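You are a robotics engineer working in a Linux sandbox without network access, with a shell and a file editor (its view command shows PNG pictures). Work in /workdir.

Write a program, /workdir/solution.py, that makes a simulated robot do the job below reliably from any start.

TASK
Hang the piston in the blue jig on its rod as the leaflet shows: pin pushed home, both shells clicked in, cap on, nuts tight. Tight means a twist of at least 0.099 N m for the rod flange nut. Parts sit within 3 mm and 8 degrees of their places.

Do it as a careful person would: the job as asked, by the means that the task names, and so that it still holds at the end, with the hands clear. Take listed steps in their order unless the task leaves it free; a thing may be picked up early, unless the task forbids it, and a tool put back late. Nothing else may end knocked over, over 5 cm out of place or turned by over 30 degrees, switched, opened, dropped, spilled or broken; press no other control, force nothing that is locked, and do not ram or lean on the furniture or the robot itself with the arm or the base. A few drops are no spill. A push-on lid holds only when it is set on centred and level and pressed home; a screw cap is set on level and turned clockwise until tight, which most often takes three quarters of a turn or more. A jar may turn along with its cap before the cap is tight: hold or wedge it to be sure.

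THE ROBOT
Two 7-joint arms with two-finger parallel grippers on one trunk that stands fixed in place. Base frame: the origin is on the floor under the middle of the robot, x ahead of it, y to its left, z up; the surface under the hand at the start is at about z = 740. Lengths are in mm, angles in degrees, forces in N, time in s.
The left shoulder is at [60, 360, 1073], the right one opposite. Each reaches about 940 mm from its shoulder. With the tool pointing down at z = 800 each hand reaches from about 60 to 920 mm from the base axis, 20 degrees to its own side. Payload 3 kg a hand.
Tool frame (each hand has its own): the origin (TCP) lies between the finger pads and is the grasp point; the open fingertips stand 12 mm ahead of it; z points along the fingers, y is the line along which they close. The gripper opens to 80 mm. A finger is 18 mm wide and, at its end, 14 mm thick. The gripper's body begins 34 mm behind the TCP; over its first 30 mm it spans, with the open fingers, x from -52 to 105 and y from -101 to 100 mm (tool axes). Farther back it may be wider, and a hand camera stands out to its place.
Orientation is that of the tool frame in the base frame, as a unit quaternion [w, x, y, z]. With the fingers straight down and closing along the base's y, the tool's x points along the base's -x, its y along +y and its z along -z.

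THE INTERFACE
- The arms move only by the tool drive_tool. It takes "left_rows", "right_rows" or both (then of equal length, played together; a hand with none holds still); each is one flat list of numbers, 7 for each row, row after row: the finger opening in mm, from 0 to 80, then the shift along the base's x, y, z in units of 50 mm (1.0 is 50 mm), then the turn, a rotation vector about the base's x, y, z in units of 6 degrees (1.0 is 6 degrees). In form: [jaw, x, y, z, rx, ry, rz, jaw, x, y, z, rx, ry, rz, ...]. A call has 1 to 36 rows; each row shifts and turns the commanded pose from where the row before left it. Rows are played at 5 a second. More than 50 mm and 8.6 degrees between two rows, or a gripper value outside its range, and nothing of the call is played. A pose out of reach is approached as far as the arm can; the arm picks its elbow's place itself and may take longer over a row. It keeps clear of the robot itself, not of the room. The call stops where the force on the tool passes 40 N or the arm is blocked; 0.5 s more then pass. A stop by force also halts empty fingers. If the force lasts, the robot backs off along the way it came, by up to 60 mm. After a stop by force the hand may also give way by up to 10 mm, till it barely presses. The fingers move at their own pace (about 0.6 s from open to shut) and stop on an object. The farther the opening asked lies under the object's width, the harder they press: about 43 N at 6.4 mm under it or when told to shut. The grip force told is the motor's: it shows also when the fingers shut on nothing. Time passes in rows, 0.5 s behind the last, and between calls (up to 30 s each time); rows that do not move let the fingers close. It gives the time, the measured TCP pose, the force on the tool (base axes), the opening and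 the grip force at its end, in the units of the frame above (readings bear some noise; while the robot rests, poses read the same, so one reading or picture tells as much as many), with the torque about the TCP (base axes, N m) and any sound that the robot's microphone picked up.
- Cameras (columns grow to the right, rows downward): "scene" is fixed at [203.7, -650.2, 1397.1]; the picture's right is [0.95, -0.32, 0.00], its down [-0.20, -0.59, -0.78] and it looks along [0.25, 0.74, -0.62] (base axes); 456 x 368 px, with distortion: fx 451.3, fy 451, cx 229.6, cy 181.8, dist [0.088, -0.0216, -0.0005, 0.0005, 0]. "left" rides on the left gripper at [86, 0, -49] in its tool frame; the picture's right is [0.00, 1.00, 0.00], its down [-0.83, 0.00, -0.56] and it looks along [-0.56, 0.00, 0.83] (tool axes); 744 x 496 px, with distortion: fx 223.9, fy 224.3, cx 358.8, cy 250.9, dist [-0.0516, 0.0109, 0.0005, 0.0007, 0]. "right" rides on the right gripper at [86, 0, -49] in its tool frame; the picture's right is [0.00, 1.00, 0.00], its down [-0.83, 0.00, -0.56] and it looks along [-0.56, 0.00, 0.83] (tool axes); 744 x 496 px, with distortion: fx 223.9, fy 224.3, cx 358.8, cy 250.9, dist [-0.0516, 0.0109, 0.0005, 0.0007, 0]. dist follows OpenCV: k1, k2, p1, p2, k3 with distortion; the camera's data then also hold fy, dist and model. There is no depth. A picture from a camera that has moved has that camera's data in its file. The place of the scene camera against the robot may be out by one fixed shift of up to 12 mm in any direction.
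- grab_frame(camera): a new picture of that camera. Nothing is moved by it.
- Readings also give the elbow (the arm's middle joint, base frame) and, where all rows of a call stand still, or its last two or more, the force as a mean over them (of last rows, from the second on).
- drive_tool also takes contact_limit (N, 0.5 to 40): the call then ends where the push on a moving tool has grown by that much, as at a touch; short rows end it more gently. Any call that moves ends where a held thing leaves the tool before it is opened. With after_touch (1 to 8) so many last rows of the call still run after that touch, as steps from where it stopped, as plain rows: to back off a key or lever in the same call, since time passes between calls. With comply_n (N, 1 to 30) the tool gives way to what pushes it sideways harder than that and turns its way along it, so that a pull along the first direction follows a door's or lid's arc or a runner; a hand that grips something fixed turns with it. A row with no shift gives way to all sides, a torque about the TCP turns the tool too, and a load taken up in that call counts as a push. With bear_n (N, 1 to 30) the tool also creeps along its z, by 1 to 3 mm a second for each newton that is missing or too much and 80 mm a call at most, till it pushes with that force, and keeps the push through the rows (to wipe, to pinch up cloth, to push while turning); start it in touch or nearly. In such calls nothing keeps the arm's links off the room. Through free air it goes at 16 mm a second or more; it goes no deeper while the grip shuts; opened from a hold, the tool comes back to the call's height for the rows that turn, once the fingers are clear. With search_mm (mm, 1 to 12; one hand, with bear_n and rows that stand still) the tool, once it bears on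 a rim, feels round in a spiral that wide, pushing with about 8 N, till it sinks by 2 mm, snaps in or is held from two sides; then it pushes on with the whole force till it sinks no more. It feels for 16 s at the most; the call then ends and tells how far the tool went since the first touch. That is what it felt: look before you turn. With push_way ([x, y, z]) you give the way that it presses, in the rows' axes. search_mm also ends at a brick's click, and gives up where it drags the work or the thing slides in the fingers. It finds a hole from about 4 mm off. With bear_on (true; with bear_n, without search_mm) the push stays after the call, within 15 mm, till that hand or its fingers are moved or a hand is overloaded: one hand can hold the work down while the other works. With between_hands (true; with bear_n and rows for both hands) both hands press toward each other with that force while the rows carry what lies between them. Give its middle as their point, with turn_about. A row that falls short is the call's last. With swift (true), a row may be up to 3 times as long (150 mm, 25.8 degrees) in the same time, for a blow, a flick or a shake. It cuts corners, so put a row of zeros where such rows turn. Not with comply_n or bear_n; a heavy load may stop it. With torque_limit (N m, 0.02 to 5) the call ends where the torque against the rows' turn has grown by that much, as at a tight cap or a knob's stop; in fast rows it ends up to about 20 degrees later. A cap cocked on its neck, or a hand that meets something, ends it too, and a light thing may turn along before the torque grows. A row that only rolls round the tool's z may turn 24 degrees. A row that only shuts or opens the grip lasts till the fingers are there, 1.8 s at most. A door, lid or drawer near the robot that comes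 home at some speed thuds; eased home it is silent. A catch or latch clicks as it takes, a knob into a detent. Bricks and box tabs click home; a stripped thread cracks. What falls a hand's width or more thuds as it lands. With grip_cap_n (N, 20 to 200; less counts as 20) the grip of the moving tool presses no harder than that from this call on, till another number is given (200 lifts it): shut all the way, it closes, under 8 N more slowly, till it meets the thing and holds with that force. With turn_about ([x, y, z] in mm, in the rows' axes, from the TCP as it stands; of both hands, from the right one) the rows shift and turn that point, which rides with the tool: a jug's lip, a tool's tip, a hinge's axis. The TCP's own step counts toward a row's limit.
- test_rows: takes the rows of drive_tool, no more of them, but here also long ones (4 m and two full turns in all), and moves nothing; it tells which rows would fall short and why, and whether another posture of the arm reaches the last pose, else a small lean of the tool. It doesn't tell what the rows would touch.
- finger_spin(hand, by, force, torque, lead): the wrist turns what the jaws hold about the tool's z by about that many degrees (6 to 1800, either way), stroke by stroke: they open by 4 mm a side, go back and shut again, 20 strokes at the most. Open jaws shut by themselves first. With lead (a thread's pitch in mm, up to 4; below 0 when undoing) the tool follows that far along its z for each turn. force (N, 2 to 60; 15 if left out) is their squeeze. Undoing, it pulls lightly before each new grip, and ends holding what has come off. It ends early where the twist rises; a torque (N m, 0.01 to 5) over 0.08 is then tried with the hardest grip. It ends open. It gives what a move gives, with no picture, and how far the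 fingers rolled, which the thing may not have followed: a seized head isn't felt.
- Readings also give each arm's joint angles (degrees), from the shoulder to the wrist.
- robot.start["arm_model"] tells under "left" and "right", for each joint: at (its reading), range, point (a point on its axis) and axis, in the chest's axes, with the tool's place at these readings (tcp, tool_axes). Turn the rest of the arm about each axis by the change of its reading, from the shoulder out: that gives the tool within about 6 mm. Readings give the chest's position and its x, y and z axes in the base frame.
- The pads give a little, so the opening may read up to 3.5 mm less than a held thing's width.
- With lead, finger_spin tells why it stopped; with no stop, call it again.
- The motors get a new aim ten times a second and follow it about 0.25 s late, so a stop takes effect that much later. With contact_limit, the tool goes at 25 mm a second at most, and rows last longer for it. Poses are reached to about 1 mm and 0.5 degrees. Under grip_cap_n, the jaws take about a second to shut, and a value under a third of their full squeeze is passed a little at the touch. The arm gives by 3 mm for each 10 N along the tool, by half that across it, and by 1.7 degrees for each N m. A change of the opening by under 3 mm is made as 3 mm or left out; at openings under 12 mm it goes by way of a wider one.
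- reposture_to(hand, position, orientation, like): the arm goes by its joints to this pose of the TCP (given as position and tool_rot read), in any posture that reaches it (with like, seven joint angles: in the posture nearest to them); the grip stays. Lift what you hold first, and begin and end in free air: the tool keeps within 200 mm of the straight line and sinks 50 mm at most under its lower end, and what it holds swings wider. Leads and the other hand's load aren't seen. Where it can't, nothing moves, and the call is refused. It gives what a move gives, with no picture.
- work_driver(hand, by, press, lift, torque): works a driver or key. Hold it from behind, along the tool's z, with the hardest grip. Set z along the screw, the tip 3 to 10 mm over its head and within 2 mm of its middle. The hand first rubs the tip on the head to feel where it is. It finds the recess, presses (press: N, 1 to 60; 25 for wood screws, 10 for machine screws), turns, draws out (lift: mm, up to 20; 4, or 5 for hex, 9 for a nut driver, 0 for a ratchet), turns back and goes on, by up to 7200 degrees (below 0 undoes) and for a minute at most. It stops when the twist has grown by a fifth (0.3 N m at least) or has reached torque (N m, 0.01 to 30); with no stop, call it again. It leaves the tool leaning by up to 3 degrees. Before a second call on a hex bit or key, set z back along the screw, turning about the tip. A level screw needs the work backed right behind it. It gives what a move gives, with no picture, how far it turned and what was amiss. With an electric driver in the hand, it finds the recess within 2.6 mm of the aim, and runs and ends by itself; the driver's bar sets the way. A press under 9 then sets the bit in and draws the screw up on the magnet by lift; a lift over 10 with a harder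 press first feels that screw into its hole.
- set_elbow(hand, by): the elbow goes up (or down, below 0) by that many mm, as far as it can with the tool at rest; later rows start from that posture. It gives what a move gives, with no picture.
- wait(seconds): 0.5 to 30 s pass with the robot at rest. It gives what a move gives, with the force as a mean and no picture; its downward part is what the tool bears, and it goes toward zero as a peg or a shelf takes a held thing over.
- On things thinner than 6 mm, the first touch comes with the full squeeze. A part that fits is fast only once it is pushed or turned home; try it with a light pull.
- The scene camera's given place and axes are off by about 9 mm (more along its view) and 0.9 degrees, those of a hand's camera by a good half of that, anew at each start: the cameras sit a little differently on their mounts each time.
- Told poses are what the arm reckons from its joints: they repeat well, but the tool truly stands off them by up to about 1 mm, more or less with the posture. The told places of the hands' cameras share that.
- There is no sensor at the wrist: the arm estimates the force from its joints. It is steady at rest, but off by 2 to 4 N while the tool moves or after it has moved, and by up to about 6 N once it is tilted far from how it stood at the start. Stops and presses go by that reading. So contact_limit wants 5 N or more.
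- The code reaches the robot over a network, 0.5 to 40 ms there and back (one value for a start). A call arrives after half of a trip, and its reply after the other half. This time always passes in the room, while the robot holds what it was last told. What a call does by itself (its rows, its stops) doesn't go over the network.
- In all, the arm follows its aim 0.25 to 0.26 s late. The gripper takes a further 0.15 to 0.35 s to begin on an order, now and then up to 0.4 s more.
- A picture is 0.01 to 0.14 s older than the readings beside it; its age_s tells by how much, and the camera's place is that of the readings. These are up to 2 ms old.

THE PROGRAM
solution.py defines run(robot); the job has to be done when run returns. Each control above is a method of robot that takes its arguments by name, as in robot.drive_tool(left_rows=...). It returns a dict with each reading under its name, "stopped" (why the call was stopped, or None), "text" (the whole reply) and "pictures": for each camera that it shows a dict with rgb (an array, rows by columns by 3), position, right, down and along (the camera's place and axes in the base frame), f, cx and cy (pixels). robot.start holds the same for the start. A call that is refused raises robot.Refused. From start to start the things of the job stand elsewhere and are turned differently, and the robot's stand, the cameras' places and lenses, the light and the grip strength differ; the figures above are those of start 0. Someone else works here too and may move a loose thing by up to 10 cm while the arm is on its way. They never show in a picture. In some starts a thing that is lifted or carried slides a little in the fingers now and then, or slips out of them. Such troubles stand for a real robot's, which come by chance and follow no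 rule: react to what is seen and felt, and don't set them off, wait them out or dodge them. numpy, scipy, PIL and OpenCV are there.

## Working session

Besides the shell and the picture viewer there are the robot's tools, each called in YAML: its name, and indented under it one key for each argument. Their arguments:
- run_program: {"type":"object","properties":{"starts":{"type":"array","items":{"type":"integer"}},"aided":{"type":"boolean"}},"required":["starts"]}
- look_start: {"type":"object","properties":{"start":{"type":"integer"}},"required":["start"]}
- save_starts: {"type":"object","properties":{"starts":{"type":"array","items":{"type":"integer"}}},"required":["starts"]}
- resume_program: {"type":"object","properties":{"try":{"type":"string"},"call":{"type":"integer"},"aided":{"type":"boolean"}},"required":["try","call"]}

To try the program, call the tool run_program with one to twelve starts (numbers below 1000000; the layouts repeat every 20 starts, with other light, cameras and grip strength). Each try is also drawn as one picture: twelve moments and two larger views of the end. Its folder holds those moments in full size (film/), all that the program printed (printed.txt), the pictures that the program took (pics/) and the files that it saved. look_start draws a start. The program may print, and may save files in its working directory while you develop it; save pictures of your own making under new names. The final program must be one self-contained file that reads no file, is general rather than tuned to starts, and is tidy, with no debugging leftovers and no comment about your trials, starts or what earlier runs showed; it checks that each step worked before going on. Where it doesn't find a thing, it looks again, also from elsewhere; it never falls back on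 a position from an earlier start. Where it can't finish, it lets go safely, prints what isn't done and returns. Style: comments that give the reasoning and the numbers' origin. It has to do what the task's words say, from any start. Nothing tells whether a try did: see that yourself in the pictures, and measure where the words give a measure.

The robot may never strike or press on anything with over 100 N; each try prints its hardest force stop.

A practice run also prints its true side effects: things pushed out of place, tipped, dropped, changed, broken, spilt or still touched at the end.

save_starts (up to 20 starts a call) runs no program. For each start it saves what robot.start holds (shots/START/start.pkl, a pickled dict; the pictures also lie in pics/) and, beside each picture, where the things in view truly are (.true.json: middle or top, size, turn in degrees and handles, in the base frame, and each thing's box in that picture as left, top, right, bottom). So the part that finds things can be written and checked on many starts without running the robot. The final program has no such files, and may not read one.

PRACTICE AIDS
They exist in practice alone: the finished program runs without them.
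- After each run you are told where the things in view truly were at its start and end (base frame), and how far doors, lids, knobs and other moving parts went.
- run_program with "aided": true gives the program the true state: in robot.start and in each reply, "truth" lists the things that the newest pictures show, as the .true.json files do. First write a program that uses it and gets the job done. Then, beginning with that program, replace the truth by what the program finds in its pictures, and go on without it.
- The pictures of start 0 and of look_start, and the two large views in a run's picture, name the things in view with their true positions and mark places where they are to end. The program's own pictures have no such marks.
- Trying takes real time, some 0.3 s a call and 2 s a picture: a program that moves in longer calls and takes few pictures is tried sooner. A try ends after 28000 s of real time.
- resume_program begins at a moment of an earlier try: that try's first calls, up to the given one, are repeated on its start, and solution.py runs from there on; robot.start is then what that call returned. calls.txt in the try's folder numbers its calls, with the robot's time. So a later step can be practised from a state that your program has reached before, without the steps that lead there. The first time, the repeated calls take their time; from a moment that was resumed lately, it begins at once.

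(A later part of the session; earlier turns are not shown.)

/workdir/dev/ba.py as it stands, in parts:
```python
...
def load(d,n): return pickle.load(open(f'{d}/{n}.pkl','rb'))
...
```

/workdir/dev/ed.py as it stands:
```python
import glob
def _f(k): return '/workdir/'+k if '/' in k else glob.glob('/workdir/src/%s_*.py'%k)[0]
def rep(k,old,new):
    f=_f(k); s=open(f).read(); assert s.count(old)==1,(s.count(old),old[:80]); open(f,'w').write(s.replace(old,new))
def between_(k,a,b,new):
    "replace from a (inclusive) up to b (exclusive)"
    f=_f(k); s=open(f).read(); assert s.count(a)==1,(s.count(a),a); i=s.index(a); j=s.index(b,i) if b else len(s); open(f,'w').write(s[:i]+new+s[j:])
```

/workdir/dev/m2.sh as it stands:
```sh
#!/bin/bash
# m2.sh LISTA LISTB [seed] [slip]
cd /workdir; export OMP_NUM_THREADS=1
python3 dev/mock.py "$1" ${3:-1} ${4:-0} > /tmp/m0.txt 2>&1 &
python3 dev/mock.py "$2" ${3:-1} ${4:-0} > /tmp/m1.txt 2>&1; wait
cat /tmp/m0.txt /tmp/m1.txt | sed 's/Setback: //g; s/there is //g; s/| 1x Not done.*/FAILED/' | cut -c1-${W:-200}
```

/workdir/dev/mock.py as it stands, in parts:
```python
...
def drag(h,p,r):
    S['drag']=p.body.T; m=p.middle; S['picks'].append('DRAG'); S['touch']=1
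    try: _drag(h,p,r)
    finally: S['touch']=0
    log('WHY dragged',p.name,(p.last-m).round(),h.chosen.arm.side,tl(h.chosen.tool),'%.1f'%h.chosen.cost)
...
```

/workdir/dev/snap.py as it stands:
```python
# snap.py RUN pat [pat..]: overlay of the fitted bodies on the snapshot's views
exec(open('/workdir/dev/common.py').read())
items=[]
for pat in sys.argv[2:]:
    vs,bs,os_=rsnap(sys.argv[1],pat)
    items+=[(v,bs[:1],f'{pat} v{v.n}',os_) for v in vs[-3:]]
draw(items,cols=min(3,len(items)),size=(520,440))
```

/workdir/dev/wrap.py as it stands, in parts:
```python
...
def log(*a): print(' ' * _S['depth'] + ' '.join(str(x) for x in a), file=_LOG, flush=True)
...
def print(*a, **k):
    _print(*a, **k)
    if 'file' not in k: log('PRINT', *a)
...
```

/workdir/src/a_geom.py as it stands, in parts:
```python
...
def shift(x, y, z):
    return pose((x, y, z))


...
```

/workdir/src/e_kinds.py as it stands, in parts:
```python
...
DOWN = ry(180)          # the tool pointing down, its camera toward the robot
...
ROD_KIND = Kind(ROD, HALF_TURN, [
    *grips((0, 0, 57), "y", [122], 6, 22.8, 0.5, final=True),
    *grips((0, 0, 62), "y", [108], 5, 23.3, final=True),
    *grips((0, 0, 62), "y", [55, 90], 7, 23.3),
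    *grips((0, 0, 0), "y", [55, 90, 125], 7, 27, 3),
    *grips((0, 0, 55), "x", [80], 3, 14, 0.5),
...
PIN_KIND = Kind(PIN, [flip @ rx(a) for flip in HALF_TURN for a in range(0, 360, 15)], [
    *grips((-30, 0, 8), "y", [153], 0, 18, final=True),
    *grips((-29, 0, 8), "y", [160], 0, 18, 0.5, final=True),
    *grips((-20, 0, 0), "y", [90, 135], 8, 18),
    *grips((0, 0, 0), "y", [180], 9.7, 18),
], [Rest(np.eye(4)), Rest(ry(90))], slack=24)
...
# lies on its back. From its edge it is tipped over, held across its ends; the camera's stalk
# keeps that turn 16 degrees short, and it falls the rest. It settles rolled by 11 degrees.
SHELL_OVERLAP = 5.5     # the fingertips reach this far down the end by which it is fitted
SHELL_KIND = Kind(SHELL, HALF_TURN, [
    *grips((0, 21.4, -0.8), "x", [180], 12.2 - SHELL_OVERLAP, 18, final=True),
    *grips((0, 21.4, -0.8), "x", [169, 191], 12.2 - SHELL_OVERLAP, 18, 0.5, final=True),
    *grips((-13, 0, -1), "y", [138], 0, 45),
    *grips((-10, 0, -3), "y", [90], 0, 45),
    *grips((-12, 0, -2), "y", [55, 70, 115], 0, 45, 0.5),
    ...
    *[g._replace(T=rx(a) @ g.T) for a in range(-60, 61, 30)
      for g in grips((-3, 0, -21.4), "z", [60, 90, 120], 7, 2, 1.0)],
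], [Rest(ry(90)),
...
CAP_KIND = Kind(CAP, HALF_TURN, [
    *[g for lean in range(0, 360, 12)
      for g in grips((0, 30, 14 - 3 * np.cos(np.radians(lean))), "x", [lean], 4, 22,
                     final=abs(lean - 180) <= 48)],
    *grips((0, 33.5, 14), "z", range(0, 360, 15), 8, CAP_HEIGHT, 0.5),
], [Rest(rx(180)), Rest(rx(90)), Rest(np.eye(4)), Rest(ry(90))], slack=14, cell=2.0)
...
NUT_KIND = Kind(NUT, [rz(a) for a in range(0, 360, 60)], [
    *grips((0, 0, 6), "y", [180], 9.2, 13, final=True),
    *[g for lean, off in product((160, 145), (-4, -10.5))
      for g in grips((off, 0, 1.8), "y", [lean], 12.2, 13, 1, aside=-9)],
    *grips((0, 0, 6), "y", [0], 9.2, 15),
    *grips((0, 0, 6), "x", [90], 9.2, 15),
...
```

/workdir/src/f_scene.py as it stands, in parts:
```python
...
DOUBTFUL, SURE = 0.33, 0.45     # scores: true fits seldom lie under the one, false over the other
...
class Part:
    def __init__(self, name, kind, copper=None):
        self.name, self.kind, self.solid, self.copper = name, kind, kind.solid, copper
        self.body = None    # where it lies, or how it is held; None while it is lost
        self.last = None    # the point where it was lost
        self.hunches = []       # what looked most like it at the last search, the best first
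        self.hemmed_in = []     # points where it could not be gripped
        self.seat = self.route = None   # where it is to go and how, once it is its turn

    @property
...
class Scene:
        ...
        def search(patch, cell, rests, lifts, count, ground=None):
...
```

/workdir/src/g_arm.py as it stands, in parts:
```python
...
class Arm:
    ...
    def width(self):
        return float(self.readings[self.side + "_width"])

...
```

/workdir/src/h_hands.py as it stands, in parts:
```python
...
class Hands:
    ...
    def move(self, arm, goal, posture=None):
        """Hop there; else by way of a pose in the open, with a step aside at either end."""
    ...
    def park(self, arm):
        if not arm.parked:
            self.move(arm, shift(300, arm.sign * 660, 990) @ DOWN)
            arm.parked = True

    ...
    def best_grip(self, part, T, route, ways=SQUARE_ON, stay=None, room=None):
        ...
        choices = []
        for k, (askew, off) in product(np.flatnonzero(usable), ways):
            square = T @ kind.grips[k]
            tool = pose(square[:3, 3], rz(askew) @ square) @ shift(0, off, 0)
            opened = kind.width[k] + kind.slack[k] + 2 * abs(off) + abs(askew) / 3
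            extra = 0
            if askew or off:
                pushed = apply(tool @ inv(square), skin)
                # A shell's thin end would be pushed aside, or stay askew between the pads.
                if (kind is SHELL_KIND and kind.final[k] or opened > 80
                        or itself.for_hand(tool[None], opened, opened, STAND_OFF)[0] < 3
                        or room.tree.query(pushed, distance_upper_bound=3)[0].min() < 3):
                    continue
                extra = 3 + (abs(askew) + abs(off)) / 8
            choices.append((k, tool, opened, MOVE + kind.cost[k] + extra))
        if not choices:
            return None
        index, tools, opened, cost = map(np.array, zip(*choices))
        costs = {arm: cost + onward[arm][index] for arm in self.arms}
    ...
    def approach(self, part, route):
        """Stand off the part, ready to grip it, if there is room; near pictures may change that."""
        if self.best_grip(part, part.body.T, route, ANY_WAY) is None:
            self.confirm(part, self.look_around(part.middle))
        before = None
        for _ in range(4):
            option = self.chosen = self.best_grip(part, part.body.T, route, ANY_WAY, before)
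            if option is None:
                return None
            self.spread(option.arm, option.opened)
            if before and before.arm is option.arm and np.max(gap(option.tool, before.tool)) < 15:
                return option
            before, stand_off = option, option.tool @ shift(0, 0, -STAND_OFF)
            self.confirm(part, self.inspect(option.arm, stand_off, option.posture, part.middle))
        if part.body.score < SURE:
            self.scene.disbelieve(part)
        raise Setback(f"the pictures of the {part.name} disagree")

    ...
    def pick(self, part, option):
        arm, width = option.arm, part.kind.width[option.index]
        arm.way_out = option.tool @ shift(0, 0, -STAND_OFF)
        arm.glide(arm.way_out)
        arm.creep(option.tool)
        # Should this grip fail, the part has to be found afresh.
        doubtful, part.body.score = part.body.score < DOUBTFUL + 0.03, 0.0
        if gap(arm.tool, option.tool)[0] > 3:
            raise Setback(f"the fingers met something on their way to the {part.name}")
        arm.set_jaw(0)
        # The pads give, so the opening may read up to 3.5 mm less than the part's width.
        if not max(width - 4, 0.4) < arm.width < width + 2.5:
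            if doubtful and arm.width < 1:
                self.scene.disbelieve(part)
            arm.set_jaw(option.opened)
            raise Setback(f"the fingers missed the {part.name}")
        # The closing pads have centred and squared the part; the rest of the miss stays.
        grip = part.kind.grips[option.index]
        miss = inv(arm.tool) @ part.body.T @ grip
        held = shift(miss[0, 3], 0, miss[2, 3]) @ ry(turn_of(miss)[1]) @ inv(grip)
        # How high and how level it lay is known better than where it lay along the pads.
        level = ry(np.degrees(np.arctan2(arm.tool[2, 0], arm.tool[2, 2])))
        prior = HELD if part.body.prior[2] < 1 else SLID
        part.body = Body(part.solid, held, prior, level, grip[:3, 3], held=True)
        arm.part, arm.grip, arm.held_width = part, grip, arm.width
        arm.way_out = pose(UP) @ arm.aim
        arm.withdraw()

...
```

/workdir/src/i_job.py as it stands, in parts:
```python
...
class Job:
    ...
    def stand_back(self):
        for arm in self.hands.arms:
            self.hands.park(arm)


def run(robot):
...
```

```bash
cd /workdir && for s in 89 94 96; do echo == $s; grep -E "PRINT|40 N|passed" runs/047_start$s/log.txt | cut -c1-260; done; cat src/g_arm.py
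```

```text
== 89
PRINT Setback: the copper shell slipped out of the fingers
PRINT Setback: the copper shell slipped out of the fingers
PRINT Setback: the fingers missed the copper shell
PRINT Setback: the silver shell slipped out of the fingers
 #391 t643 l drive{'contact_limit': 22} [471.1, 182.9, 766.8] w 0.0 F [-1.6, 0.5, 7.7] J [32, 34, 6, 126, -53, 64, -19]  stopped in row 7 (left hand): the force on the tool passed its limit at 40 N (the readings are from after the stop); the commanded pose is 
PRINT Done: pin home, both shells clicked in, cap on, both nuts tight.
PRINT calls 546 views 90 time 1162 cpu 342
== 94
PRINT Setback: the copper shell slipped out of the fingers
PRINT Setback: the fingers missed the silver shell
PRINT Setback: the fingers missed the silver shell
PRINT Setback: the cap slipped out of the fingers
  #561 t928 l drive [518.1, 220.8, 760.2] w 21.8 F [-1.9, 0.1, 0.3] J [-7, 31, 23, 130, -32, 35, -6]  stopped in row 1 (left hand): the force on the tool passed its limit at 40 N (the readings are from after the stop); the commanded pose is now the measured on
PRINT Setback: the second nut slipped out of the fingers
PRINT Done: pin home, both shells clicked in, cap on, both nuts tight.
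PRINT calls 731 views 116 time 1475 cpu 403
== 96
PRINT Setback: the fingers missed the silver shell
PRINT Done: pin home, both shells clicked in, cap on, both nuts tight.
PRINT calls 539 views 82 time 1094 cpu 258


# ---------------------------------------------------------------------------------------------
# One arm
# ---------------------------------------------------------------------------------------------

TOUCH = 8.0     # a touch: the force reading wanders by up to 6 N when the tool is tilted


class Arm:
    """Moves in absolute poses. `aim` follows the commanded pose, from which rows are counted."""

    def __init__(self, robot, side, readings, sounds):
        self.robot, self.side, self.readings, self.sounds = robot, side, readings, sounds
        self.sign = 1 if side == "left" else -1
        chest = pose(readings["chest position"], squared(np.array(readings["chest axes"]).T))
        self.chain = Chain(readings["arm_model"][side], chest)
        self.mount = Body(None, np.eye(4), (6, 6, 6, 0.7, 0.7, 0.7))
        self.tool_in_camera = inv(told_camera(readings["pictures"][side])) @ self.tool
        self.aim, self.jaw, self.parked = self.tool, 80.0, False
        self.part, self.grip, self.held_width = None, None, 0.0
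        self.way_out = None     # a free pose, while the hand is in among things

    @property
    def tool(self):
        w, *xyz = self.readings[self.side + "_tool_rot"]
        R = Rotation.from_quat([*xyz, w]).as_matrix()
        return pose(self.readings[self.side + "_position"], R)

    @property
    def joints(self):
        return np.array(self.readings[self.side + "_joint angles"], float)

    @property
    def width(self):
        return float(self.readings[self.side + "_width"])

    def call(self, control, **arguments):
        """Run one of the robot's controls, and return why it stopped ("" if it did not)."""
        try:
            reply = getattr(self.robot, control)(**arguments)
        except self.robot.Refused as refusal:
            return f"refused: {refusal}"
        self.readings.update(reply)
        self.sounds.append(str(reply.get("heard", "")))
        stopped = reply["stopped"] or ""
        if self.part and ("left the tool" in stopped or self.width < self.held_width / 2):
            part, self.part, self.aim = self.part, None, self.tool
            part.lose(self.tool)
            raise Setback(f"the {part.name} slipped out of the fingers")
        return stopped

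    def drive(self, row, count=1, **options):
        rows = [float(x) for x in (self.jaw, *row)] * count
        return self.call("drive_tool", **{self.side + "_rows": rows}, **options)

    def look(self):
        picture = self.robot.grab_frame(camera=self.side)["pictures"][self.side]
        # The arm may still creep a little after a move; the picture's own data are the newest.
        return View(picture, told_camera(picture) @ self.tool_in_camera, self.width, self.mount)

    def set_jaw(self, opening):
        self.jaw = float(np.clip(opening, 0, 80))
        if abs(self.width - self.jaw) > 1.5 and self.drive(np.zeros(6)):
            self.aim = self.tool    # a stop by force halts the fingers too, short of their grip
            self.drive(np.zeros(6))

    def line(self, goal, step, **options):
        """Rows along the straight way to the goal; 8 degrees a row is just under the limit."""
        start = self.aim
        d, w = goal[:3, 3] - start[:3, 3], turn_of(goal @ inv(start))
        count = int(np.ceil(max(norm(d) / step, norm(w) / 8, 1)))
        self.aim = goal
        for done in range(0, count, 36):
            stopped = self.drive(np.r_[d / 50, w / 6] / count, min(36, count - done), **options)
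            if "as much as was asked" in stopped:
                # After a touch the commanded pose lies on the line, as far along as the tool.
                share = np.clip((self.tool[:3, 3] - start[:3, 3]) @ d / (d @ d + 1e-6), 0, 1)
                self.aim = pose(start[:3, 3] + share * d, turn(share * w) @ start[:3, :3])
                return True
            if stopped:
                self.aim = self.tool
                if "contact_limit" in options and "passed its limit" in stopped:
                    return True
                raise Setback(f"the {self.side} arm was stopped ({stopped[:80]})")
        return False

    def glide(self, goal):
        """Straight through free air. The arm lands within 1 mm; a wider miss is made good once."""
        for limit in (1.6, 4.0):
            self.line(goal, 25 if self.part else 40)
            if np.max(gap(self.tool, goal)) < limit:
                return
            self.aim = self.tool
        raise Setback(f"the {self.side} arm fell short")

    def creep(self, goal, force=TOUCH, step=4.0):
        """Slowly toward the goal; tell whether a touch of that force ended the move."""
        return self.line(goal, step, contact_limit=force)

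    def swing(self, goal, posture):
        """By the joints; tell whether the robot found a way."""
        x, y, z, w = Rotation.from_matrix(goal[:3, :3]).as_quat().tolist()
        stopped = self.call("reposture_to", hand=self.side, position=goal[:3, 3].tolist(),
                            orientation=[w, x, y, z], like=posture.tolist())
        there = not stopped and np.max(gap(self.tool, goal)) < 5
        self.aim = goal if there else self.tool
        return there

    def withdraw(self):
        if self.way_out is not None:
            goal, self.way_out = self.way_out, None
            self.glide(goal)

    def clearance(self, room, tools):
        """The least room that the hand and what it holds have at any of these poses."""
        least = min(room.for_hand(tools, self.width, self.width).min(),
                    hand_height(tools, self.width).min() - room.floor)
        if self.part:
            skin = apply(self.part.body.T, self.part.solid.skin[::3])
            least = min(least, room.for_balls(apply_all(tools, skin)).min())
        return least
```

```bash
cd /workdir && grep -n -A12 "PICK copper" runs/047_start91/log.txt | grep -E "PICK|#" | cut -c1-170 | head -34; grep -E "^ *fixtures" runs/047_start91/log.txt; ls runs/047_start91/s*copper* | head -20; python3 dev/snap.py 047_start91 $(ls runs/047_start91 | grep loc_copper | sed -n 4p | cut -c2-8)
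```

```text
198: PICK copper shell left grip 11 open 68 cost 43.8 [828.8, 45.8, 761.0] tilt 35 yaw 147
199-  #154 t285 l drive [806.8, 59.0, 798.3] w 68.0 F [-0.1, -1.1, 0.3] J [-6, 67, 32, 78, -58, 13, -159]    
200-  #155 t288 l drive{'contact_limit': 8.0} [829.1, 45.2, 760.2] w 68.0 F [-1.2, 0.2, 1.7] J [-2, 77, 34, 65, -56, 16, -165]    
201-  #156 t289 l drive [829.1, 45.0, 760.7] w 3.9 F [-0.5, -0.5, 2.6] J [-2, 77, 34, 65, -56, 16, -165]    
202-  #157 t291 l drive [829.1, 45.1, 760.6] w 68.3 F [-0.3, 0.0, 1.7] J [-2, 77, 34, 65, -56, 16, -165]    
204-#158 t292 l drive [807.2, 59.4, 796.7] w 68.3 F [0.3, -1.3, -1.6] J [-6, 67, 32, 78, -58, 13, -159]    
207-  #159 t297 l drive [807.1, 59.2, 797.2] w 60.2 F [0.4, 0.2, -0.1] J [-6, 67, 32, 78, -58, 13, -160]    
208-  #160 t298 l drive [793.3, 52.7, 806.7] w 60.2 F [0.6, -1.0, -0.2] J [7, 58, 19, 80, -57, 22, -126]    
210-  #162 t299 l drive [793.5, 52.1, 871.4] w 60.2 F [0.8, -0.5, -0.6] J [4, 51, 23, 83, -54, 26, -129]    
224: PICK copper shell left grip 11 open 68 cost 41.7 [843.3, 64.3, 761.0] tilt 35 yaw 161
225-  #174 t315 l drive [818.2, 72.3, 797.7] w 68.3 F [0.4, -1.1, -0.1] J [4, 63, 18, 76, -56, 12, -139]    
226-  #175 t318 l drive{'contact_limit': 8.0} [842.3, 64.2, 760.3] w 68.3 F [0.0, 0.1, 0.5] J [5, 73, 21, 63, -53, 15, -145]    
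227-  #176 t320 l drive [842.3, 64.2, 760.5] w 4.2 F [0.4, 0.0, 0.8] J [5, 73, 21, 63, -53, 15, -145]    
228-  #177 t322 l drive [842.4, 64.3, 760.5] w 67.8 F [0.4, 0.2, 0.8] J [5, 73, 21, 63, -53, 15, -145]    
230-#178 t323 l drive [817.9, 72.6, 797.5] w 67.8 F [0.3, -2.3, -0.1] J [4, 63, 18, 76, -56, 12, -139]    
233-  #179 t325 l drive [817.9, 72.5, 797.3] w 54.6 F [0.6, -2.3, -0.2] J [4, 63, 18, 76, -56, 12, -139]    
234-  #180 t327 l drive [810.0, 61.6, 806.7] w 54.6 F [-0.8, 0.5, 0.3] J [14, 59, 11, 74, -50, 28, -115]    
236-  #182 t328 l drive [809.6, 61.7, 821.6] w 54.6 F [0.5, 0.5, -0.4] J [13, 57, 12, 76, -50, 28, -116]    
243: PICK copper shell left grip 29 open 22 cost 38.3 [835.2, 69.6, 758.1] tilt 30 yaw 140
244-  #188 t336 l drive [818.4, 84.2, 797.7] w 21.6 F [0.6, -0.9, 0.3] J [-10, 69, 39, 75, -48, 22, -180]    
245-  #189 t339 l drive{'contact_limit': 8.0} [834.7, 70.0, 758.9] w 21.6 F [-0.7, 1.0, 1.0] J [-6, 78, 39, 64, -47, 24, -183]    
246-  #190 t340 l drive [834.7, 70.1, 759.4] w 4.5 F [-0.2, 1.1, 1.7] J [-6, 78, 39, 64, -47, 24, -183]    
247-  #191 t341 l drive [834.7, 70.1, 758.4] w 21.6 F [0.4, -0.5, 1.5] J [-6, 78, 38, 64, -47, 24, -183]    
249-#192 t342 l drive [817.2, 83.4, 796.5] w 21.6 F [-0.2, -0.9, -0.6] J [-10, 69, 39, 76, -48, 22, -179]    
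252-  #193 t344 l repos [819.3, 76.3, 802.5] w 21.6 F [0.9, 0.3, -1.9] J [-1, 64, 28, 74, -48, 25, -153]    
253-  #194 t346 l repos [820.6, 68.5, 807.0] w 21.6 F [-0.6, -2.0, -2.4] J [11, 60, 13, 73, -49, 25, -124]    
255-  #196 t347 l repos [819.2, 76.5, 801.9] w 21.6 F [0.0, 0.3, 0.1] J [0, 63, 26, 74, -46, 25, -154]    
259: PICK copper shell left grip 29 open 22 cost 40.3 [834.5, 69.0, 758.1] tilt 30 yaw 142
260-  #199 t352 l drive [817.1, 83.2, 797.7] w 21.6 F [0.5, -1.8, 0.3] J [-9, 68, 36, 76, -46, 21, -178]    
261-  #200 t355 l drive{'contact_limit': 8.0} [834.6, 68.4, 758.4] w 21.6 F [0.6, 0.0, 2.1] J [-4, 77, 36, 64, -45, 23, -182]    
262-  #201 t356 l drive [834.8, 68.2, 759.3] w 4.5 F [1.4, 0.6, 3.2] J [-4, 76, 36, 64, -45, 23, -182]    
263-  #202 t357 l drive [834.8, 68.2, 758.2] w 22.4 F [0.2, 1.2, 2.5] J [-4, 77, 36, 64, -45, 23, -182]    
265-#203 t358 l drive [816.8, 82.6, 796.7] w 22.4 F [1.5, -1.3, -1.2] J [-9, 68, 36, 76, -46, 21, -178]    
268-  #204 t362 l drive [817.0, 82.7, 796.8] w 67.8 F [1.3, -1.2, -0.9] J [-9, 68, 36, 76, -46, 21, -178]    
 fixtures [('leaflet', '[869.3, 22.1, 740.0]', 0.61), ('tray', '[680.4, -429.2, 740.0]', 0.61), ('board', '[599.4, -191.2, 740.0]', 0.57)] (cpu 13s)
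runs/047_start91/s013_loc_copper_shell.pkl
runs/047_start91/s015_loc_copper_shell.pkl
runs/047_start91/s018_loc_copper_shell.pkl
runs/047_start91/s031_loc_copper_shell.pkl
runs/047_start91/s033_loc_copper_shell.pkl
runs/047_start91/s035_loc_copper_shell.pkl
runs/047_start91/s037_loc_copper_shell.pkl
runs/047_start91/s039_loc_copper_shell.pkl
runs/047_start91/s041_loc_copper_shell.pkl
runs/047_start91/s043_loc_copper_shell.pkl
runs/047_start91/s045_loc_copper_shell.pkl
runs/047_start91/s047_loc_copper_shell.pkl
runs/047_start91/s049_loc_copper_shell.pkl
runs/047_start91/s051_loc_copper_shell.pkl
runs/047_start91/s053_loc_copper_shell.pkl
runs/047_start91/s055_loc_copper_shell.pkl
runs/047_start91/s057_loc_copper_shell.pkl
runs/047_start91/s059_loc_copper_shell.pkl
```

View /workdir/runs/047_start91/film.png

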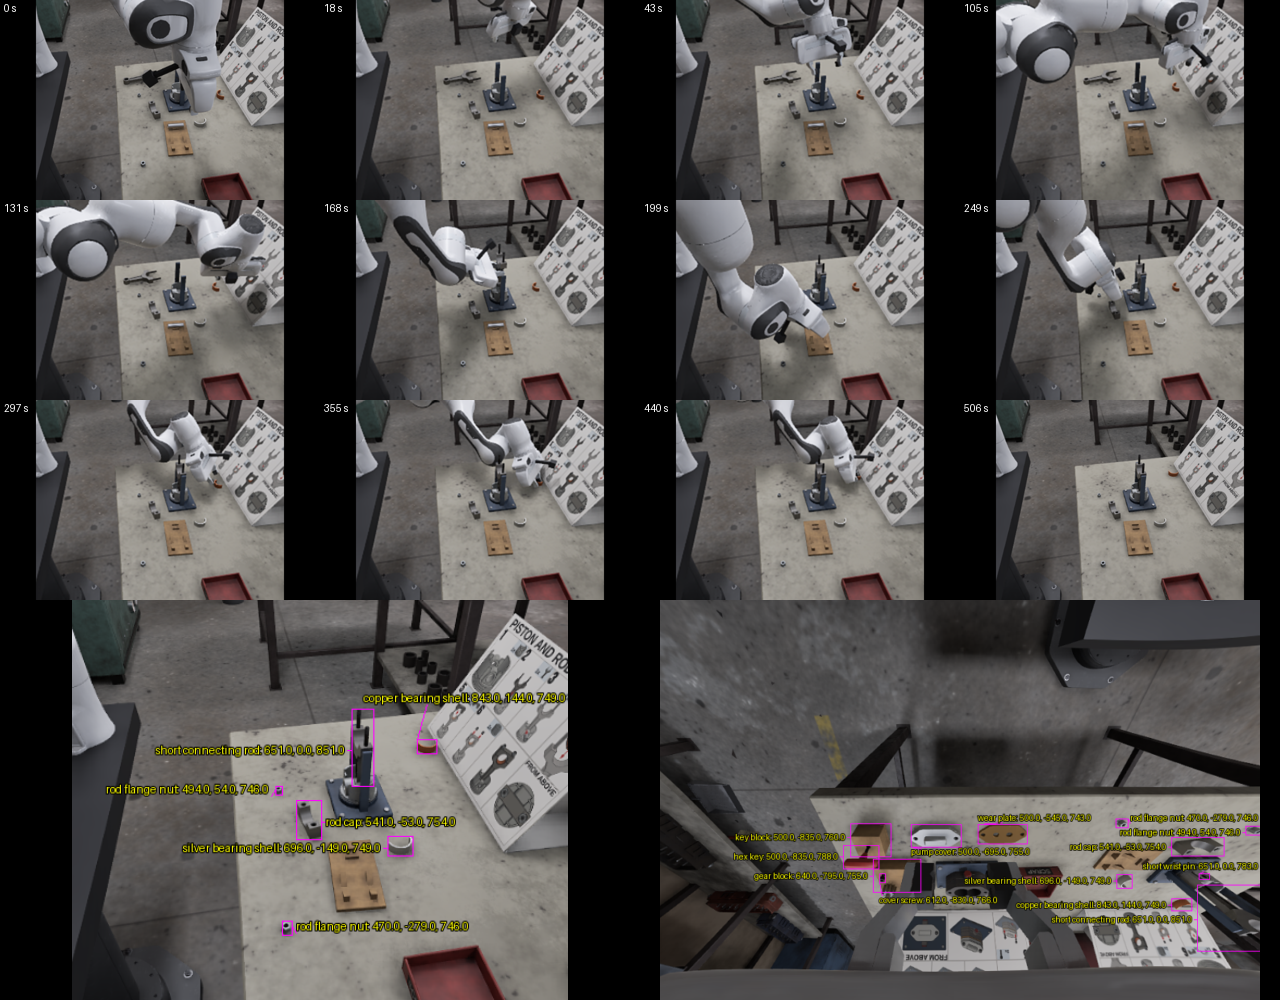

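```bash
cd /workdir && cat > dev/t_picks.py <<'E'
import re,glob,collections,sys
exec(open('/workdir/dev/common.py').read())
K={'rod':ROD_KIND,'cap':CAP_KIND,'pin':PIN_KIND,'shell':SHELL_KIND,'nut':NUT_KIND}
R=collections.defaultdict(list)
for f in sorted(glob.glob('/workdir/runs/03[6-9]*/log.txt')+glob.glob('/workdir/runs/0[4-9]*/log.txt')):
    L=open(f).read().splitlines()
    for i,l in enumerate(L):
        m=re.search(r'PICK (.*) (left|right) grip (\d+) open (\d+)',l)
        if not m: continue
        kn=m[1].split()[-1]; k=K[kn]; j=int(m[3])*len(k.twins)
        if j>=len(k.width): continue
        extra=round(int(m[4])-k.width[j]-k.slack[j])
        ws=[]; out='ok'
        for x in L[i+1:i+9]:
            w=re.search(r'#\d+ .* w ([\d.]+) ',x)
            if w: ws.append(float(w[1]))
            elif 'PRINT' in x: out='MISS' if 'missed' in x else 'MET' if 'met' in x else 'slip'; break
            else: break
        R[kn,k.width[j],int(m[3]) if kn=='shell' and k.width[j]>3 else -1,extra].append((out,min(ws) if ws else -1,f.split('/')[3][1:3]+':'+f.split('/')[3][9:]))
for key in sorted(R):
    v=R[key]; ok=[w for o,w,_ in v if o=='ok']; bad=['%s %.1f %s'%x for x in v if x[0] in('MISS','MET')]
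    print(*key,'| ok',len(ok),'%.1f-%.1f'%(min(ok),max(ok)) if ok else '','| slip',sum(o=='slip' for o,_,_ in v),'|',', '.join(bad))
E
python3 dev/t_picks.py
```

```text
cap 22.0 -1 0 | ok 144 21.8-22.1 | slip 9 | 
cap 22.0 -1 5 | ok 5 21.8-22.1 | slip 0 | 
cap 22.0 -1 28 | ok 1 22.0-22.0 | slip 0 | 
cap 22.0 -1 38 | ok 2 22.0-22.4 | slip 0 | MISS 0.0 37:57, MISS 0.0 39:57
cap 28.0 -1 0 | ok 8 27.9-28.1 | slip 1 | 
cap 28.0 -1 5 | ok 0  | slip 0 | MISS 30.7 38:60, MISS 30.7 38:60, MISS 30.8 38:60
cap 28.0 -1 28 | ok 1 27.8-27.8 | slip 0 | 
cap 28.0 -1 33 | ok 1 28.1-28.1 | slip 0 | 
nut 13 -1 0 | ok 121 11.9-12.5 | slip 0 | MISS 0.0 36:41
nut 13 -1 5 | ok 2 12.4-13.4 | slip 0 | 
nut 13 -1 10 | ok 1 13.8-13.8 | slip 0 | 
nut 13 -1 28 | ok 2 12.2-12.4 | slip 0 | 
nut 13 -1 33 | ok 3 12.0-12.4 | slip 0 | 
nut 13 -1 38 | ok 1 13.7-13.7 | slip 0 | 
nut 15 -1 0 | ok 4 13.6-14.1 | slip 0 | MISS 0.0 38:49, MISS 0.0 38:49
pin 18 -1 0 | ok 88 16.4-17.1 | slip 6 | 
pin 18 -1 10 | ok 1 16.6-16.6 | slip 0 | 
rod 14.0 -1 0 | ok 1 13.9-13.9 | slip 0 | 
rod 22.8 -1 0 | ok 5 22.6-22.8 | slip 0 | 
rod 23.3 -1 0 | ok 66 22.2-22.8 | slip 5 | 
rod 23.3 -1 5 | ok 1 22.5-22.5 | slip 0 | 
rod 23.3 -1 28 | ok 7 22.4-22.8 | slip 0 | 
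rod 23.3 -1 33 | ok 3 22.4-22.7 | slip 0 | 
rod 27.0 -1 0 | ok 5 26.7-26.9 | slip 0 | 
shell 2 -1 0 | ok 18 2.9-4.4 | slip 0 | MISS 4.8 47:89, MISS 4.5 47:91, MISS 4.5 47:91, MISS 4.8 47:91, MISS 4.5 47:91, MISS 4.8 47:91, MISS 4.5 47:91, MISS 4.8 47:91
shell 2 -1 33 | ok 3 3.1-3.6 | slip 1 | 
shell 2 -1 38 | ok 0  | slip 0 | MISS 39.8 47:94, MISS 42.9 47:94
shell 2 -1 56 | ok 1 3.4-3.4 | slip 0 | 
shell 18 0 0 | ok 53 16.6-17.2 | slip 1 | 
shell 18 1 0 | ok 48 16.6-17.2 | slip 2 | MET 31.0 39:66
shell 18 2 0 | ok 5 16.8-17.1 | slip 0 | 
shell 18 3 0 | ok 21 16.6-16.8 | slip 2 | 
shell 18 4 0 | ok 1 17.3-17.3 | slip 0 | 
shell 18 20 0 | ok 3 17.2-17.6 | slip 0 | 
shell 45 6 0 | ok 79 43.2-43.7 | slip 2 | 
shell 45 6 5 | ok 5 42.5-42.8 | slip 0 | 
shell 45 6 10 | ok 0  | slip 0 | MISS 0.9 38:56, MISS 3.0 42:76, MISS 1.8 47:96
shell 45 8 0 | ok 12 43.4-43.6 | slip 0 | 
shell 45 9 0 | ok 14 43.3-43.7 | slip 0 | 
shell 45 11 0 | ok 4 43.4-43.6 | slip 0 | MISS 0.0 39:66
shell 45 11 10 | ok 0  | slip 0 | MISS 3.9 47:91, MISS 4.2 47:91, MISS 3.9 47:91, MISS 3.6 47:91, MISS 3.9 47:91
shell 45 12 0 | ok 1 43.4-43.4 | slip 0 | 
shell 45 14 0 | ok 1 43.5-43.5 | slip 0 | 
shell 45 15 0 | ok 35 43.3-43.7 | slip 1 | 
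shell 45 15 5 | ok 4 42.5-42.8 | slip 0 | 
shell 45 15 10 | ok 0  | slip 0 | MISS 2.2 37:51, MISS 40.0 42:77, MISS 39.4 42:77
shell 45 17 5 | ok 1 45.8-45.8 | slip 0 | 
```

```bash
cd /workdir && grep -B14 -A6 "#561 " runs/047_start94/log.txt | cut -c1-200; grep -E "finge" runs/047_start94/log.txt | grep "#" | cut -c1-250
```

```text
  #551 t910 l repos [535.3, 209.8, 857.1] w 80.0 F [-3.1, -0.4, -1.1] J [15, 19, 1, 126, 7, 50, 8]    
  #552 t912 l repos [535.9, 183.0, 856.9] w 80.0 F [-1.0, -0.5, 0.2] J [18, 21, 8, 123, -27, 56, -31]    
  view 90
 locate cap half (150, 150): [497.0, 243.6, 754.0] up [0.0, -0.0, 1.0] score 0.70  TRUE-est [-0.0, 0.4, -0.0] tilt 180 yaw 42.0 (cpu 4s)
 APPROACH cap to_go [21.2 11.2 11.2 21.7]
  #554 t917 l drive [535.7, 183.0, 857.0] w 35.5 F [-1.0, -0.4, 0.2] J [18, 21, 8, 123, -26, 56, -30]    
  #555 t919 l repos [537.0, 238.3, 815.4] w 35.5 F [-1.5, -1.7, -0.4] J [-12, 24, 24, 130, -13, 41, 15]    
  view 91
  #557 t921 l drive [523.5, 213.9, 804.7] w 35.5 F [-0.3, -1.2, 0.4] J [-9, 25, 26, 131, -28, 40, -8]    
  view 92
  locate cap half (25, 25): [497.5, 243.6, 754.0] up [0.0, 0.0, 1.0] score 0.67  TRUE-est [-0.5, 0.4, -0.0] tilt 180 yaw 42.0 (cpu 2s)
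 PICK cap left grip 10 open 36 cost 9.8 [517.9, 220.5, 760.8] tilt 12 yaw -48
  #559 t924 l drive [524.6, 213.1, 804.9] w 35.5 F [-1.1, -1.1, 0.7] J [-9, 25, 26, 130, -28, 40, -9]    
  #560 t927 l drive{'contact_limit': 8.0} [517.6, 220.3, 760.3] w 35.5 F [-2.2, -0.6, 0.0] J [-7, 31, 22, 130, -33, 36, -5]    
  #561 t928 l drive [518.1, 220.8, 760.2] w 21.8 F [-1.9, 0.1, 0.3] J [-7, 31, 23, 130, -32, 35, -6]  stopped in row 1 (left hand): the force on the tool passed its limit at 40 N (the readings are fro
  #562 t929 l drive [518.0, 220.7, 760.2] w 21.8 F [-2.5, 0.5, 0.4] J [-7, 31, 23, 130, -32, 35, -6]    
  #563 t930 l drive [517.5, 220.6, 806.0] w 21.8 F [-1.8, -0.1, -3.8] J [-10, 24, 26, 132, -27, 39, -10]    
 CHOSE to fit the cap: left #1 cost 1.2 [501.8, -30.3, 915.8] tilt 12 yaw -89 
 #564 t931 l repos [522.0, 199.4, 805.2] w 21.8 F [-2.8, 0.0, -2.5] J [-8, 26, 27, 130, -27, 41, -8]    
 #565 t932 l repos [577.4, 184.7, 890.2] w 21.8 F [-2.9, 1.1, -1.5] J [4, 20, 17, 119, -17, 54, -15]    
 #566 t934 l repos [626.5, 155.2, 976.2] w 21.8 F [-0.8, -1.2, -1.9] J [15, 21, 7, 103, -9, 67, -23]    
  #227 t412 r drive [309.1, -8.9, 808.8] w 0.0 F [0.6, 1.2, 2.3] J [-8, 29, 58, 144, -68, 38, -42]  stopped in row 2 (right hand): the held thing left the tool; the commanded pose is now the measured one  SETBACK the copper shell slipped out of the f
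  #545 t902 l drive [532.0, 205.3, 855.9] w 0.0 F [-4.2, 0.9, 0.6] J [22, 39, 5, 97, -22, 96, -14]  stopped in row 2 (left hand): the held thing left the tool; the commanded pose is now the measured one  SETBACK the cap slipped out of the fingers
 #613 t1039 r finge{'by': 600, 'torque': 0.125, 'lead': 1.25} [501.0, -29.6, 943.8] w 21.4 F [0.6, 1.3, 1.5] J [23, 10, 14, 126, -4, 43, 39]   {'fingers rolled': 600.0, 'strokes': 5} 
 #615 t1079 r finge{'by': 600, 'torque': 0.125, 'lead': 1.25} [500.3, -28.5, 941.0] w 21.4 F [0.0, 2.8, 0.4] J [29, 10, 8, 126, -4, 44, 99]   {'fingers rolled': 600.0, 'strokes': 4} 
 #617 t1127 r finge{'by': 600, 'torque': 0.125, 'lead': 1.25} [500.0, -29.3, 940.6] w 21.4 F [1.6, 2.5, 2.1] J [18, 11, 20, 127, -6, 43, -19]   {'fingers rolled': 600.0, 'strokes': 5} 
 #619 t1164 r finge{'by': 600, 'torque': 0.125, 'lead': 1.25} [499.5, -29.6, 938.9] w 21.8 F [2.0, 1.6, 1.4] J [13, 11, 24, 127, -8, 42, -63]  the twist at the wrist rose to the torque asked for {'fingers rolled': 356.0, 'strokes': 5} 
 #648 t1204 r repos [605.7, -57.4, 897.9] w 0.0 F [0.1, 2.5, 1.9] J [0, 30, 32, 108, -24, 50, -75]  stopped (right hand): the held thing left the tool; the commanded pose is now the measured one {'heard': 'thud'} SETBACK the second nut slipped out of
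 #707 t1329 r finge{'by': 600, 'torque': 0.125, 'lead': 1.25} [498.5, 30.8, 944.1] w 21.4 F [1.5, 2.0, 1.8] J [24, 16, 19, 118, -6, 46, -14]   {'fingers rolled': 600.0, 'strokes': 5} 
 #709 t1371 r finge{'by': 600, 'torque': 0.125, 'lead': 1.25} [498.0, 29.6, 941.4] w 21.4 F [2.1, 2.5, 1.9] J [29, 16, 13, 119, -3, 45, 44]   {'fingers rolled': 600.0, 'strokes': 5} 
 #711 t1411 r finge{'by': 600, 'torque': 0.125, 'lead': 1.25} [498.6, 28.7, 940.7] w 21.4 F [1.0, 2.5, 2.8] J [36, 15, 6, 119, -1, 44, 102]   {'fingers rolled': 600.0, 'strokes': 4} 
 #713 t1455 r finge{'by': 600, 'torque': 0.125, 'lead': 1.25} [499.3, 28.9, 937.2] w 21.4 F [0.9, 1.7, 2.2] J [15, 18, 27, 119, -9, 44, -57]  the twist at the wrist rose to the torque asked for {'fingers rolled': 365.0, 'strokes': 5} 
```

View /workdir/runs/047_start94/film.png

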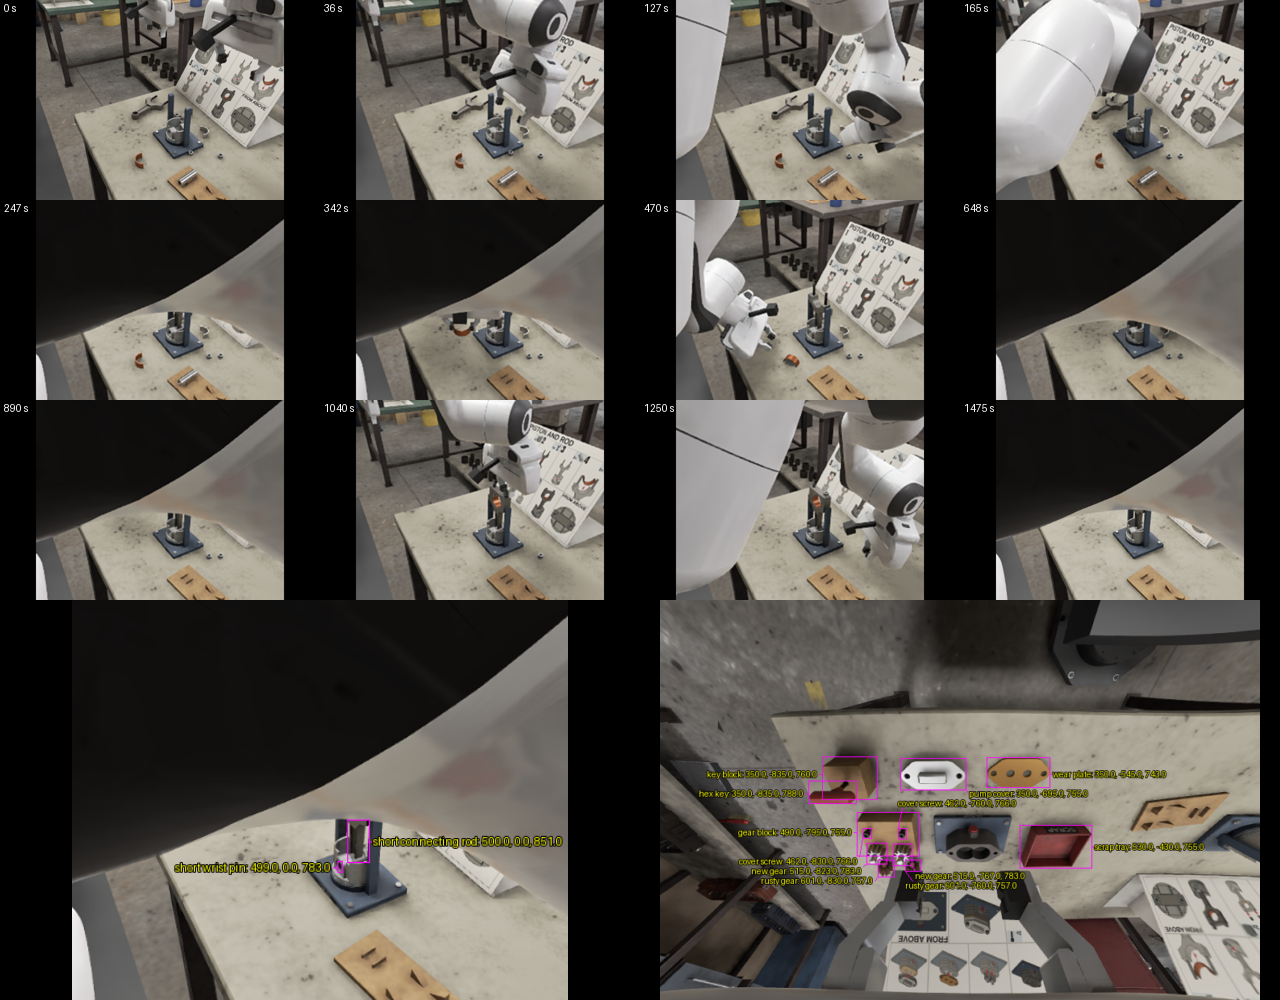

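```bash
cd /workdir && cat > /tmp/e.py <<'E'
exec(open('/workdir/dev/ed.py').read())
rep('h','''                # A shell's thin end would be pushed aside, or stay askew between the pads.
                if (kind is SHELL_KIND and kind.final[k] or opened > 80
''','''                # A shell's thin end would be pushed aside, or stay askew between the pads; and
                # its round back is squeezed out of jaws that come far askew.
                if (kind is SHELL_KIND and (kind.final[k] or abs(askew) > 15) or opened > 80
''')
rep('e','''"z", [60, 90, 120], 7, 2, 1.0)]''','''"z", [60, 90, 120], 7, 4, 1.0)]''')
rep('e','''keeps that turn 16 degrees short, and it falls the rest. It settles rolled by 11 degrees.
''','''keeps that turn 16 degrees short, and it falls the rest. It settles rolled by 11 degrees.
# Held by its wall, whose curve adds to its 2 mm, it keeps the pads 4 mm apart.
''')
rep('f','''        self.hemmed_in = []     # points where it could not be gripped
''','''        self.hemmed_in = []     # points where it could not be gripped
        self.misses = 0         # grips that failed since it was last moved
''')
rep('h','''        doubtful, part.body.score = part.body.score < DOUBTFUL + 0.03, 0.0
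''','''        doubtful, part.body.score = part.body.score < DOUBTFUL + 0.03, 0.0
        part.misses += 1
''')
rep('h','''        arm.part, arm.grip, arm.held_width = part, grip, arm.width
''','''        arm.part, arm.grip, arm.held_width, part.misses = part, grip, arm.width, 0
''')
rep('h','''            if option is None:
                self.drag(part, route)
''','''            if option is None or part.misses >= 3:      # elsewhere there are other grips
                part.misses = 0
                self.drag(part, route)
''')
rep('i','''        for arm in self.hands.arms:
            self.hands.park(arm)
''','''        for arm in self.hands.arms:
            if not arm.parked:      # 190 mm over the tops of the studs, and to one side
                self.hands.move(arm, shift(400, arm.sign * 260, 1135) @ DOWN)
''')
E
python3 /tmp/e.py; awk 'length>100' src/*.py; python3 - <<'E'
import pickle,glob
for s in (94,96,90):
    f=sorted(glob.glob(f'/workdir/runs/047_start{s}/v*.pkl'))[-1]
    print(s,[(t['name'][-12:],t['centre'],t['tilt']) for t in pickle.load(open(f,'rb'))['truth'] if any(k in t['name'] for k in('nut','shell','cap'))])
E
timeout 500 dev/m2.sh "range(0,10)" "range(10,20)" 1 0 | cut -c1-130
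```

```text
94 [('rod cap', [500.0, -1.0, 909.0], 180), ('earing shell', [500.0, 0.0, 884.0], 0), ('earing shell', [500.0, -1.0, 906.0], 180), ('d flange nut', [501.0, 29.0, 929.0], 0), ('d flange nut', [498.0, -30.0, 929.0], 0), ('shell board', [440.0, -187.0, 751.0], 0)]
96 [('rod cap', [500.0, -100.0, 909.0], 180), ('earing shell', [500.0, -100.0, 884.0], 0), ('earing shell', [500.0, -100.0, 906.0], 180), ('d flange nut', [504.0, -70.0, 929.0], 0), ('d flange nut', [496.0, -130.0, 929.0], 0), ('shell board', [516.0, -265.0, 751.0], 0)]
90 [('rod cap', [700.0, 51.0, 909.0], 180), ('earing shell', [700.0, 51.0, 884.0], 0), ('earing shell', [700.0, 51.0, 906.0], 180), ('d flange nut', [698.0, 21.0, 929.0], 0), ('d flange nut', [701.0, 80.0, 929.0], 0), ('shell board', [663.0, -111.0, 751.0], 0)]
0 calls 389 36s rr pr pr cr cr cr cr sr sr sr cr cr fl sl worst 1.4 | 
1 calls 343 31s rl* pr cl cl sl* sl cl cl fl sr worst 1.0 | 
2 calls 367 36s rr rr pl cl cl sl sl cr* cl fl sl worst 1.5 | 
3 calls 367 36s rr pl cr cr sr sl cl cl fr fr sr* worst 1.2 | 
4 calls 382 33s rl pr cr cr cr sr sr sr cr cl fr sl worst 1.1 | 
5 calls 378 41s rr pr pr cr* cr sr sl cl cl fr sl* sl worst 1.3 | 
6 calls 348 28s rl* pr cr cr sr sr sl cl cl fl sl worst 1.2 | 
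7 calls 395 44s rr pr pr cr cr cr cl* sl sl sl cl cl fl sl worst 1.5 | 
8 calls 383 54s (early) (early) fl rr pr cr cr cl sl sl sl cl cl fl sl worst 1.5 | 
9 calls 382 32s rr* rl pr cr cr cr sl* sl cr cr fr sr worst 1.3 | 
10 calls 368 32s rl rl pl cl cl sr sl cl cl fl sr worst 1.2 | 
11 calls 378 49s (early) (early) cr* rr pr cr cr cr sr sr sr cr cr fr sr worst 1.2 | 
12 calls 373 32s rr pr cr cr cr sr sr sr cr cr fr sr worst 1.4 | 
13 calls 367 35s rr pr cr cr cr sr sl cl cl fr sr worst 1.4 | 
14 calls 415 46s (early) (early) DRAG rr pl cl cl cl cl sl* sr sr cr cr fr sr worst 1.7 | 
15 calls 352 30s rl pr pr cr cr sr sr cr cl fl sr worst 1.1 | 
16 calls 363 38s rr pr cr cl cr* sr sr cr cr fl sl worst 1.9 | 
17 calls 389 48s (early) (early) cr rr pr pr cr* cr sr sl cl cl fl sl* sl worst 1.0 | 
18 calls 374 35s rr pr cr cr cr sl* sl sl cl cl fl sl worst 1.3 | 
19 calls 369 35s rr pr pr cr cr sr sl cl cl fl sl sl worst 1.3 | 
```

```bash
cd /workdir && timeout 575 dev/m2.sh "range(1000,1009)" "range(1009,1018)" 3 0.15 | cut -c1-170
```

```text
1000 calls 374 35s (early) (early) DRAG rr pr pr cr cr sr sl cl cl fl sl worst 1.2 | 
1001 calls 419 36s rr rl rr pr cr cr cr* cr sr sr cr cr fr sr worst 1.3 | 
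1002 calls 421 41s rr pr cl cl cl sl sl sl sl sl cr cr fr sr worst 1.4 | 
1003 calls 411 45s rl pl cl cl cl sr sr sr sr cr cl fl sl worst 1.3 | 
1004 calls 451 40s rl pl cr cr cr cl cl sl sl sl cl cl fl sl sr sl worst 1.0 | 
1005 calls 388 39s rl* pl cr* cl sr* sr cr cr fr fr fr fr sr worst 2.0 | 
1006 calls 489 45s rl pl pr pr cr cr cr cr cr cr cr sl sr sr cr cl fl sr worst 1.5 | 
1007 calls 360 34s rr pr cr cl sr sr cr cr fr sr worst 1.5 | 
1008 calls 382 31s rl pr pr cr cl cr sr sl cl cl cl fl sl worst 1.2 | 
1009 calls 421 38s rr pr pr cr cr sr sr cl cl fl sl sl sl sl worst 1.1 | 
1010 calls 460 44s rl rl pr cr cr sr sr cr cr cl fl fr sl sl sl worst 1.9 | 
1011 calls 401 40s rr rl rl pr pr cr* cr cr sr sr cr cr fr sr worst 1.2 | 
1012 calls 382 37s rr pr pl cl cl cr sr sr sr cr cr fl sl worst 1.2 | 
1013 calls 466 44s (early) (early) fr* (early) (early) DRAG rl pr cr cr sr sr sr cl cl fl fl fl sr worst 1.3 | 
1014 calls 584 60s rl pr DRAG pl pl cr cr cr cr cl* sr sr sl sl sl cl cl fr sr sr worst 1.6 | 
1015 calls 390 36s (early) (early) DRAG rr pl cl cl cl cr sl sr cr cr fl sl worst 0.8 | 
1016 calls 484 48s DRAG rl rl rl pr pl cr cr cr sr sr cr cr fr fl sl worst 1.3 | 
1017 calls 366 30s rr pr pr pr* cr cr sr sr sr cr cl fr sr worst 1.4 | 
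```

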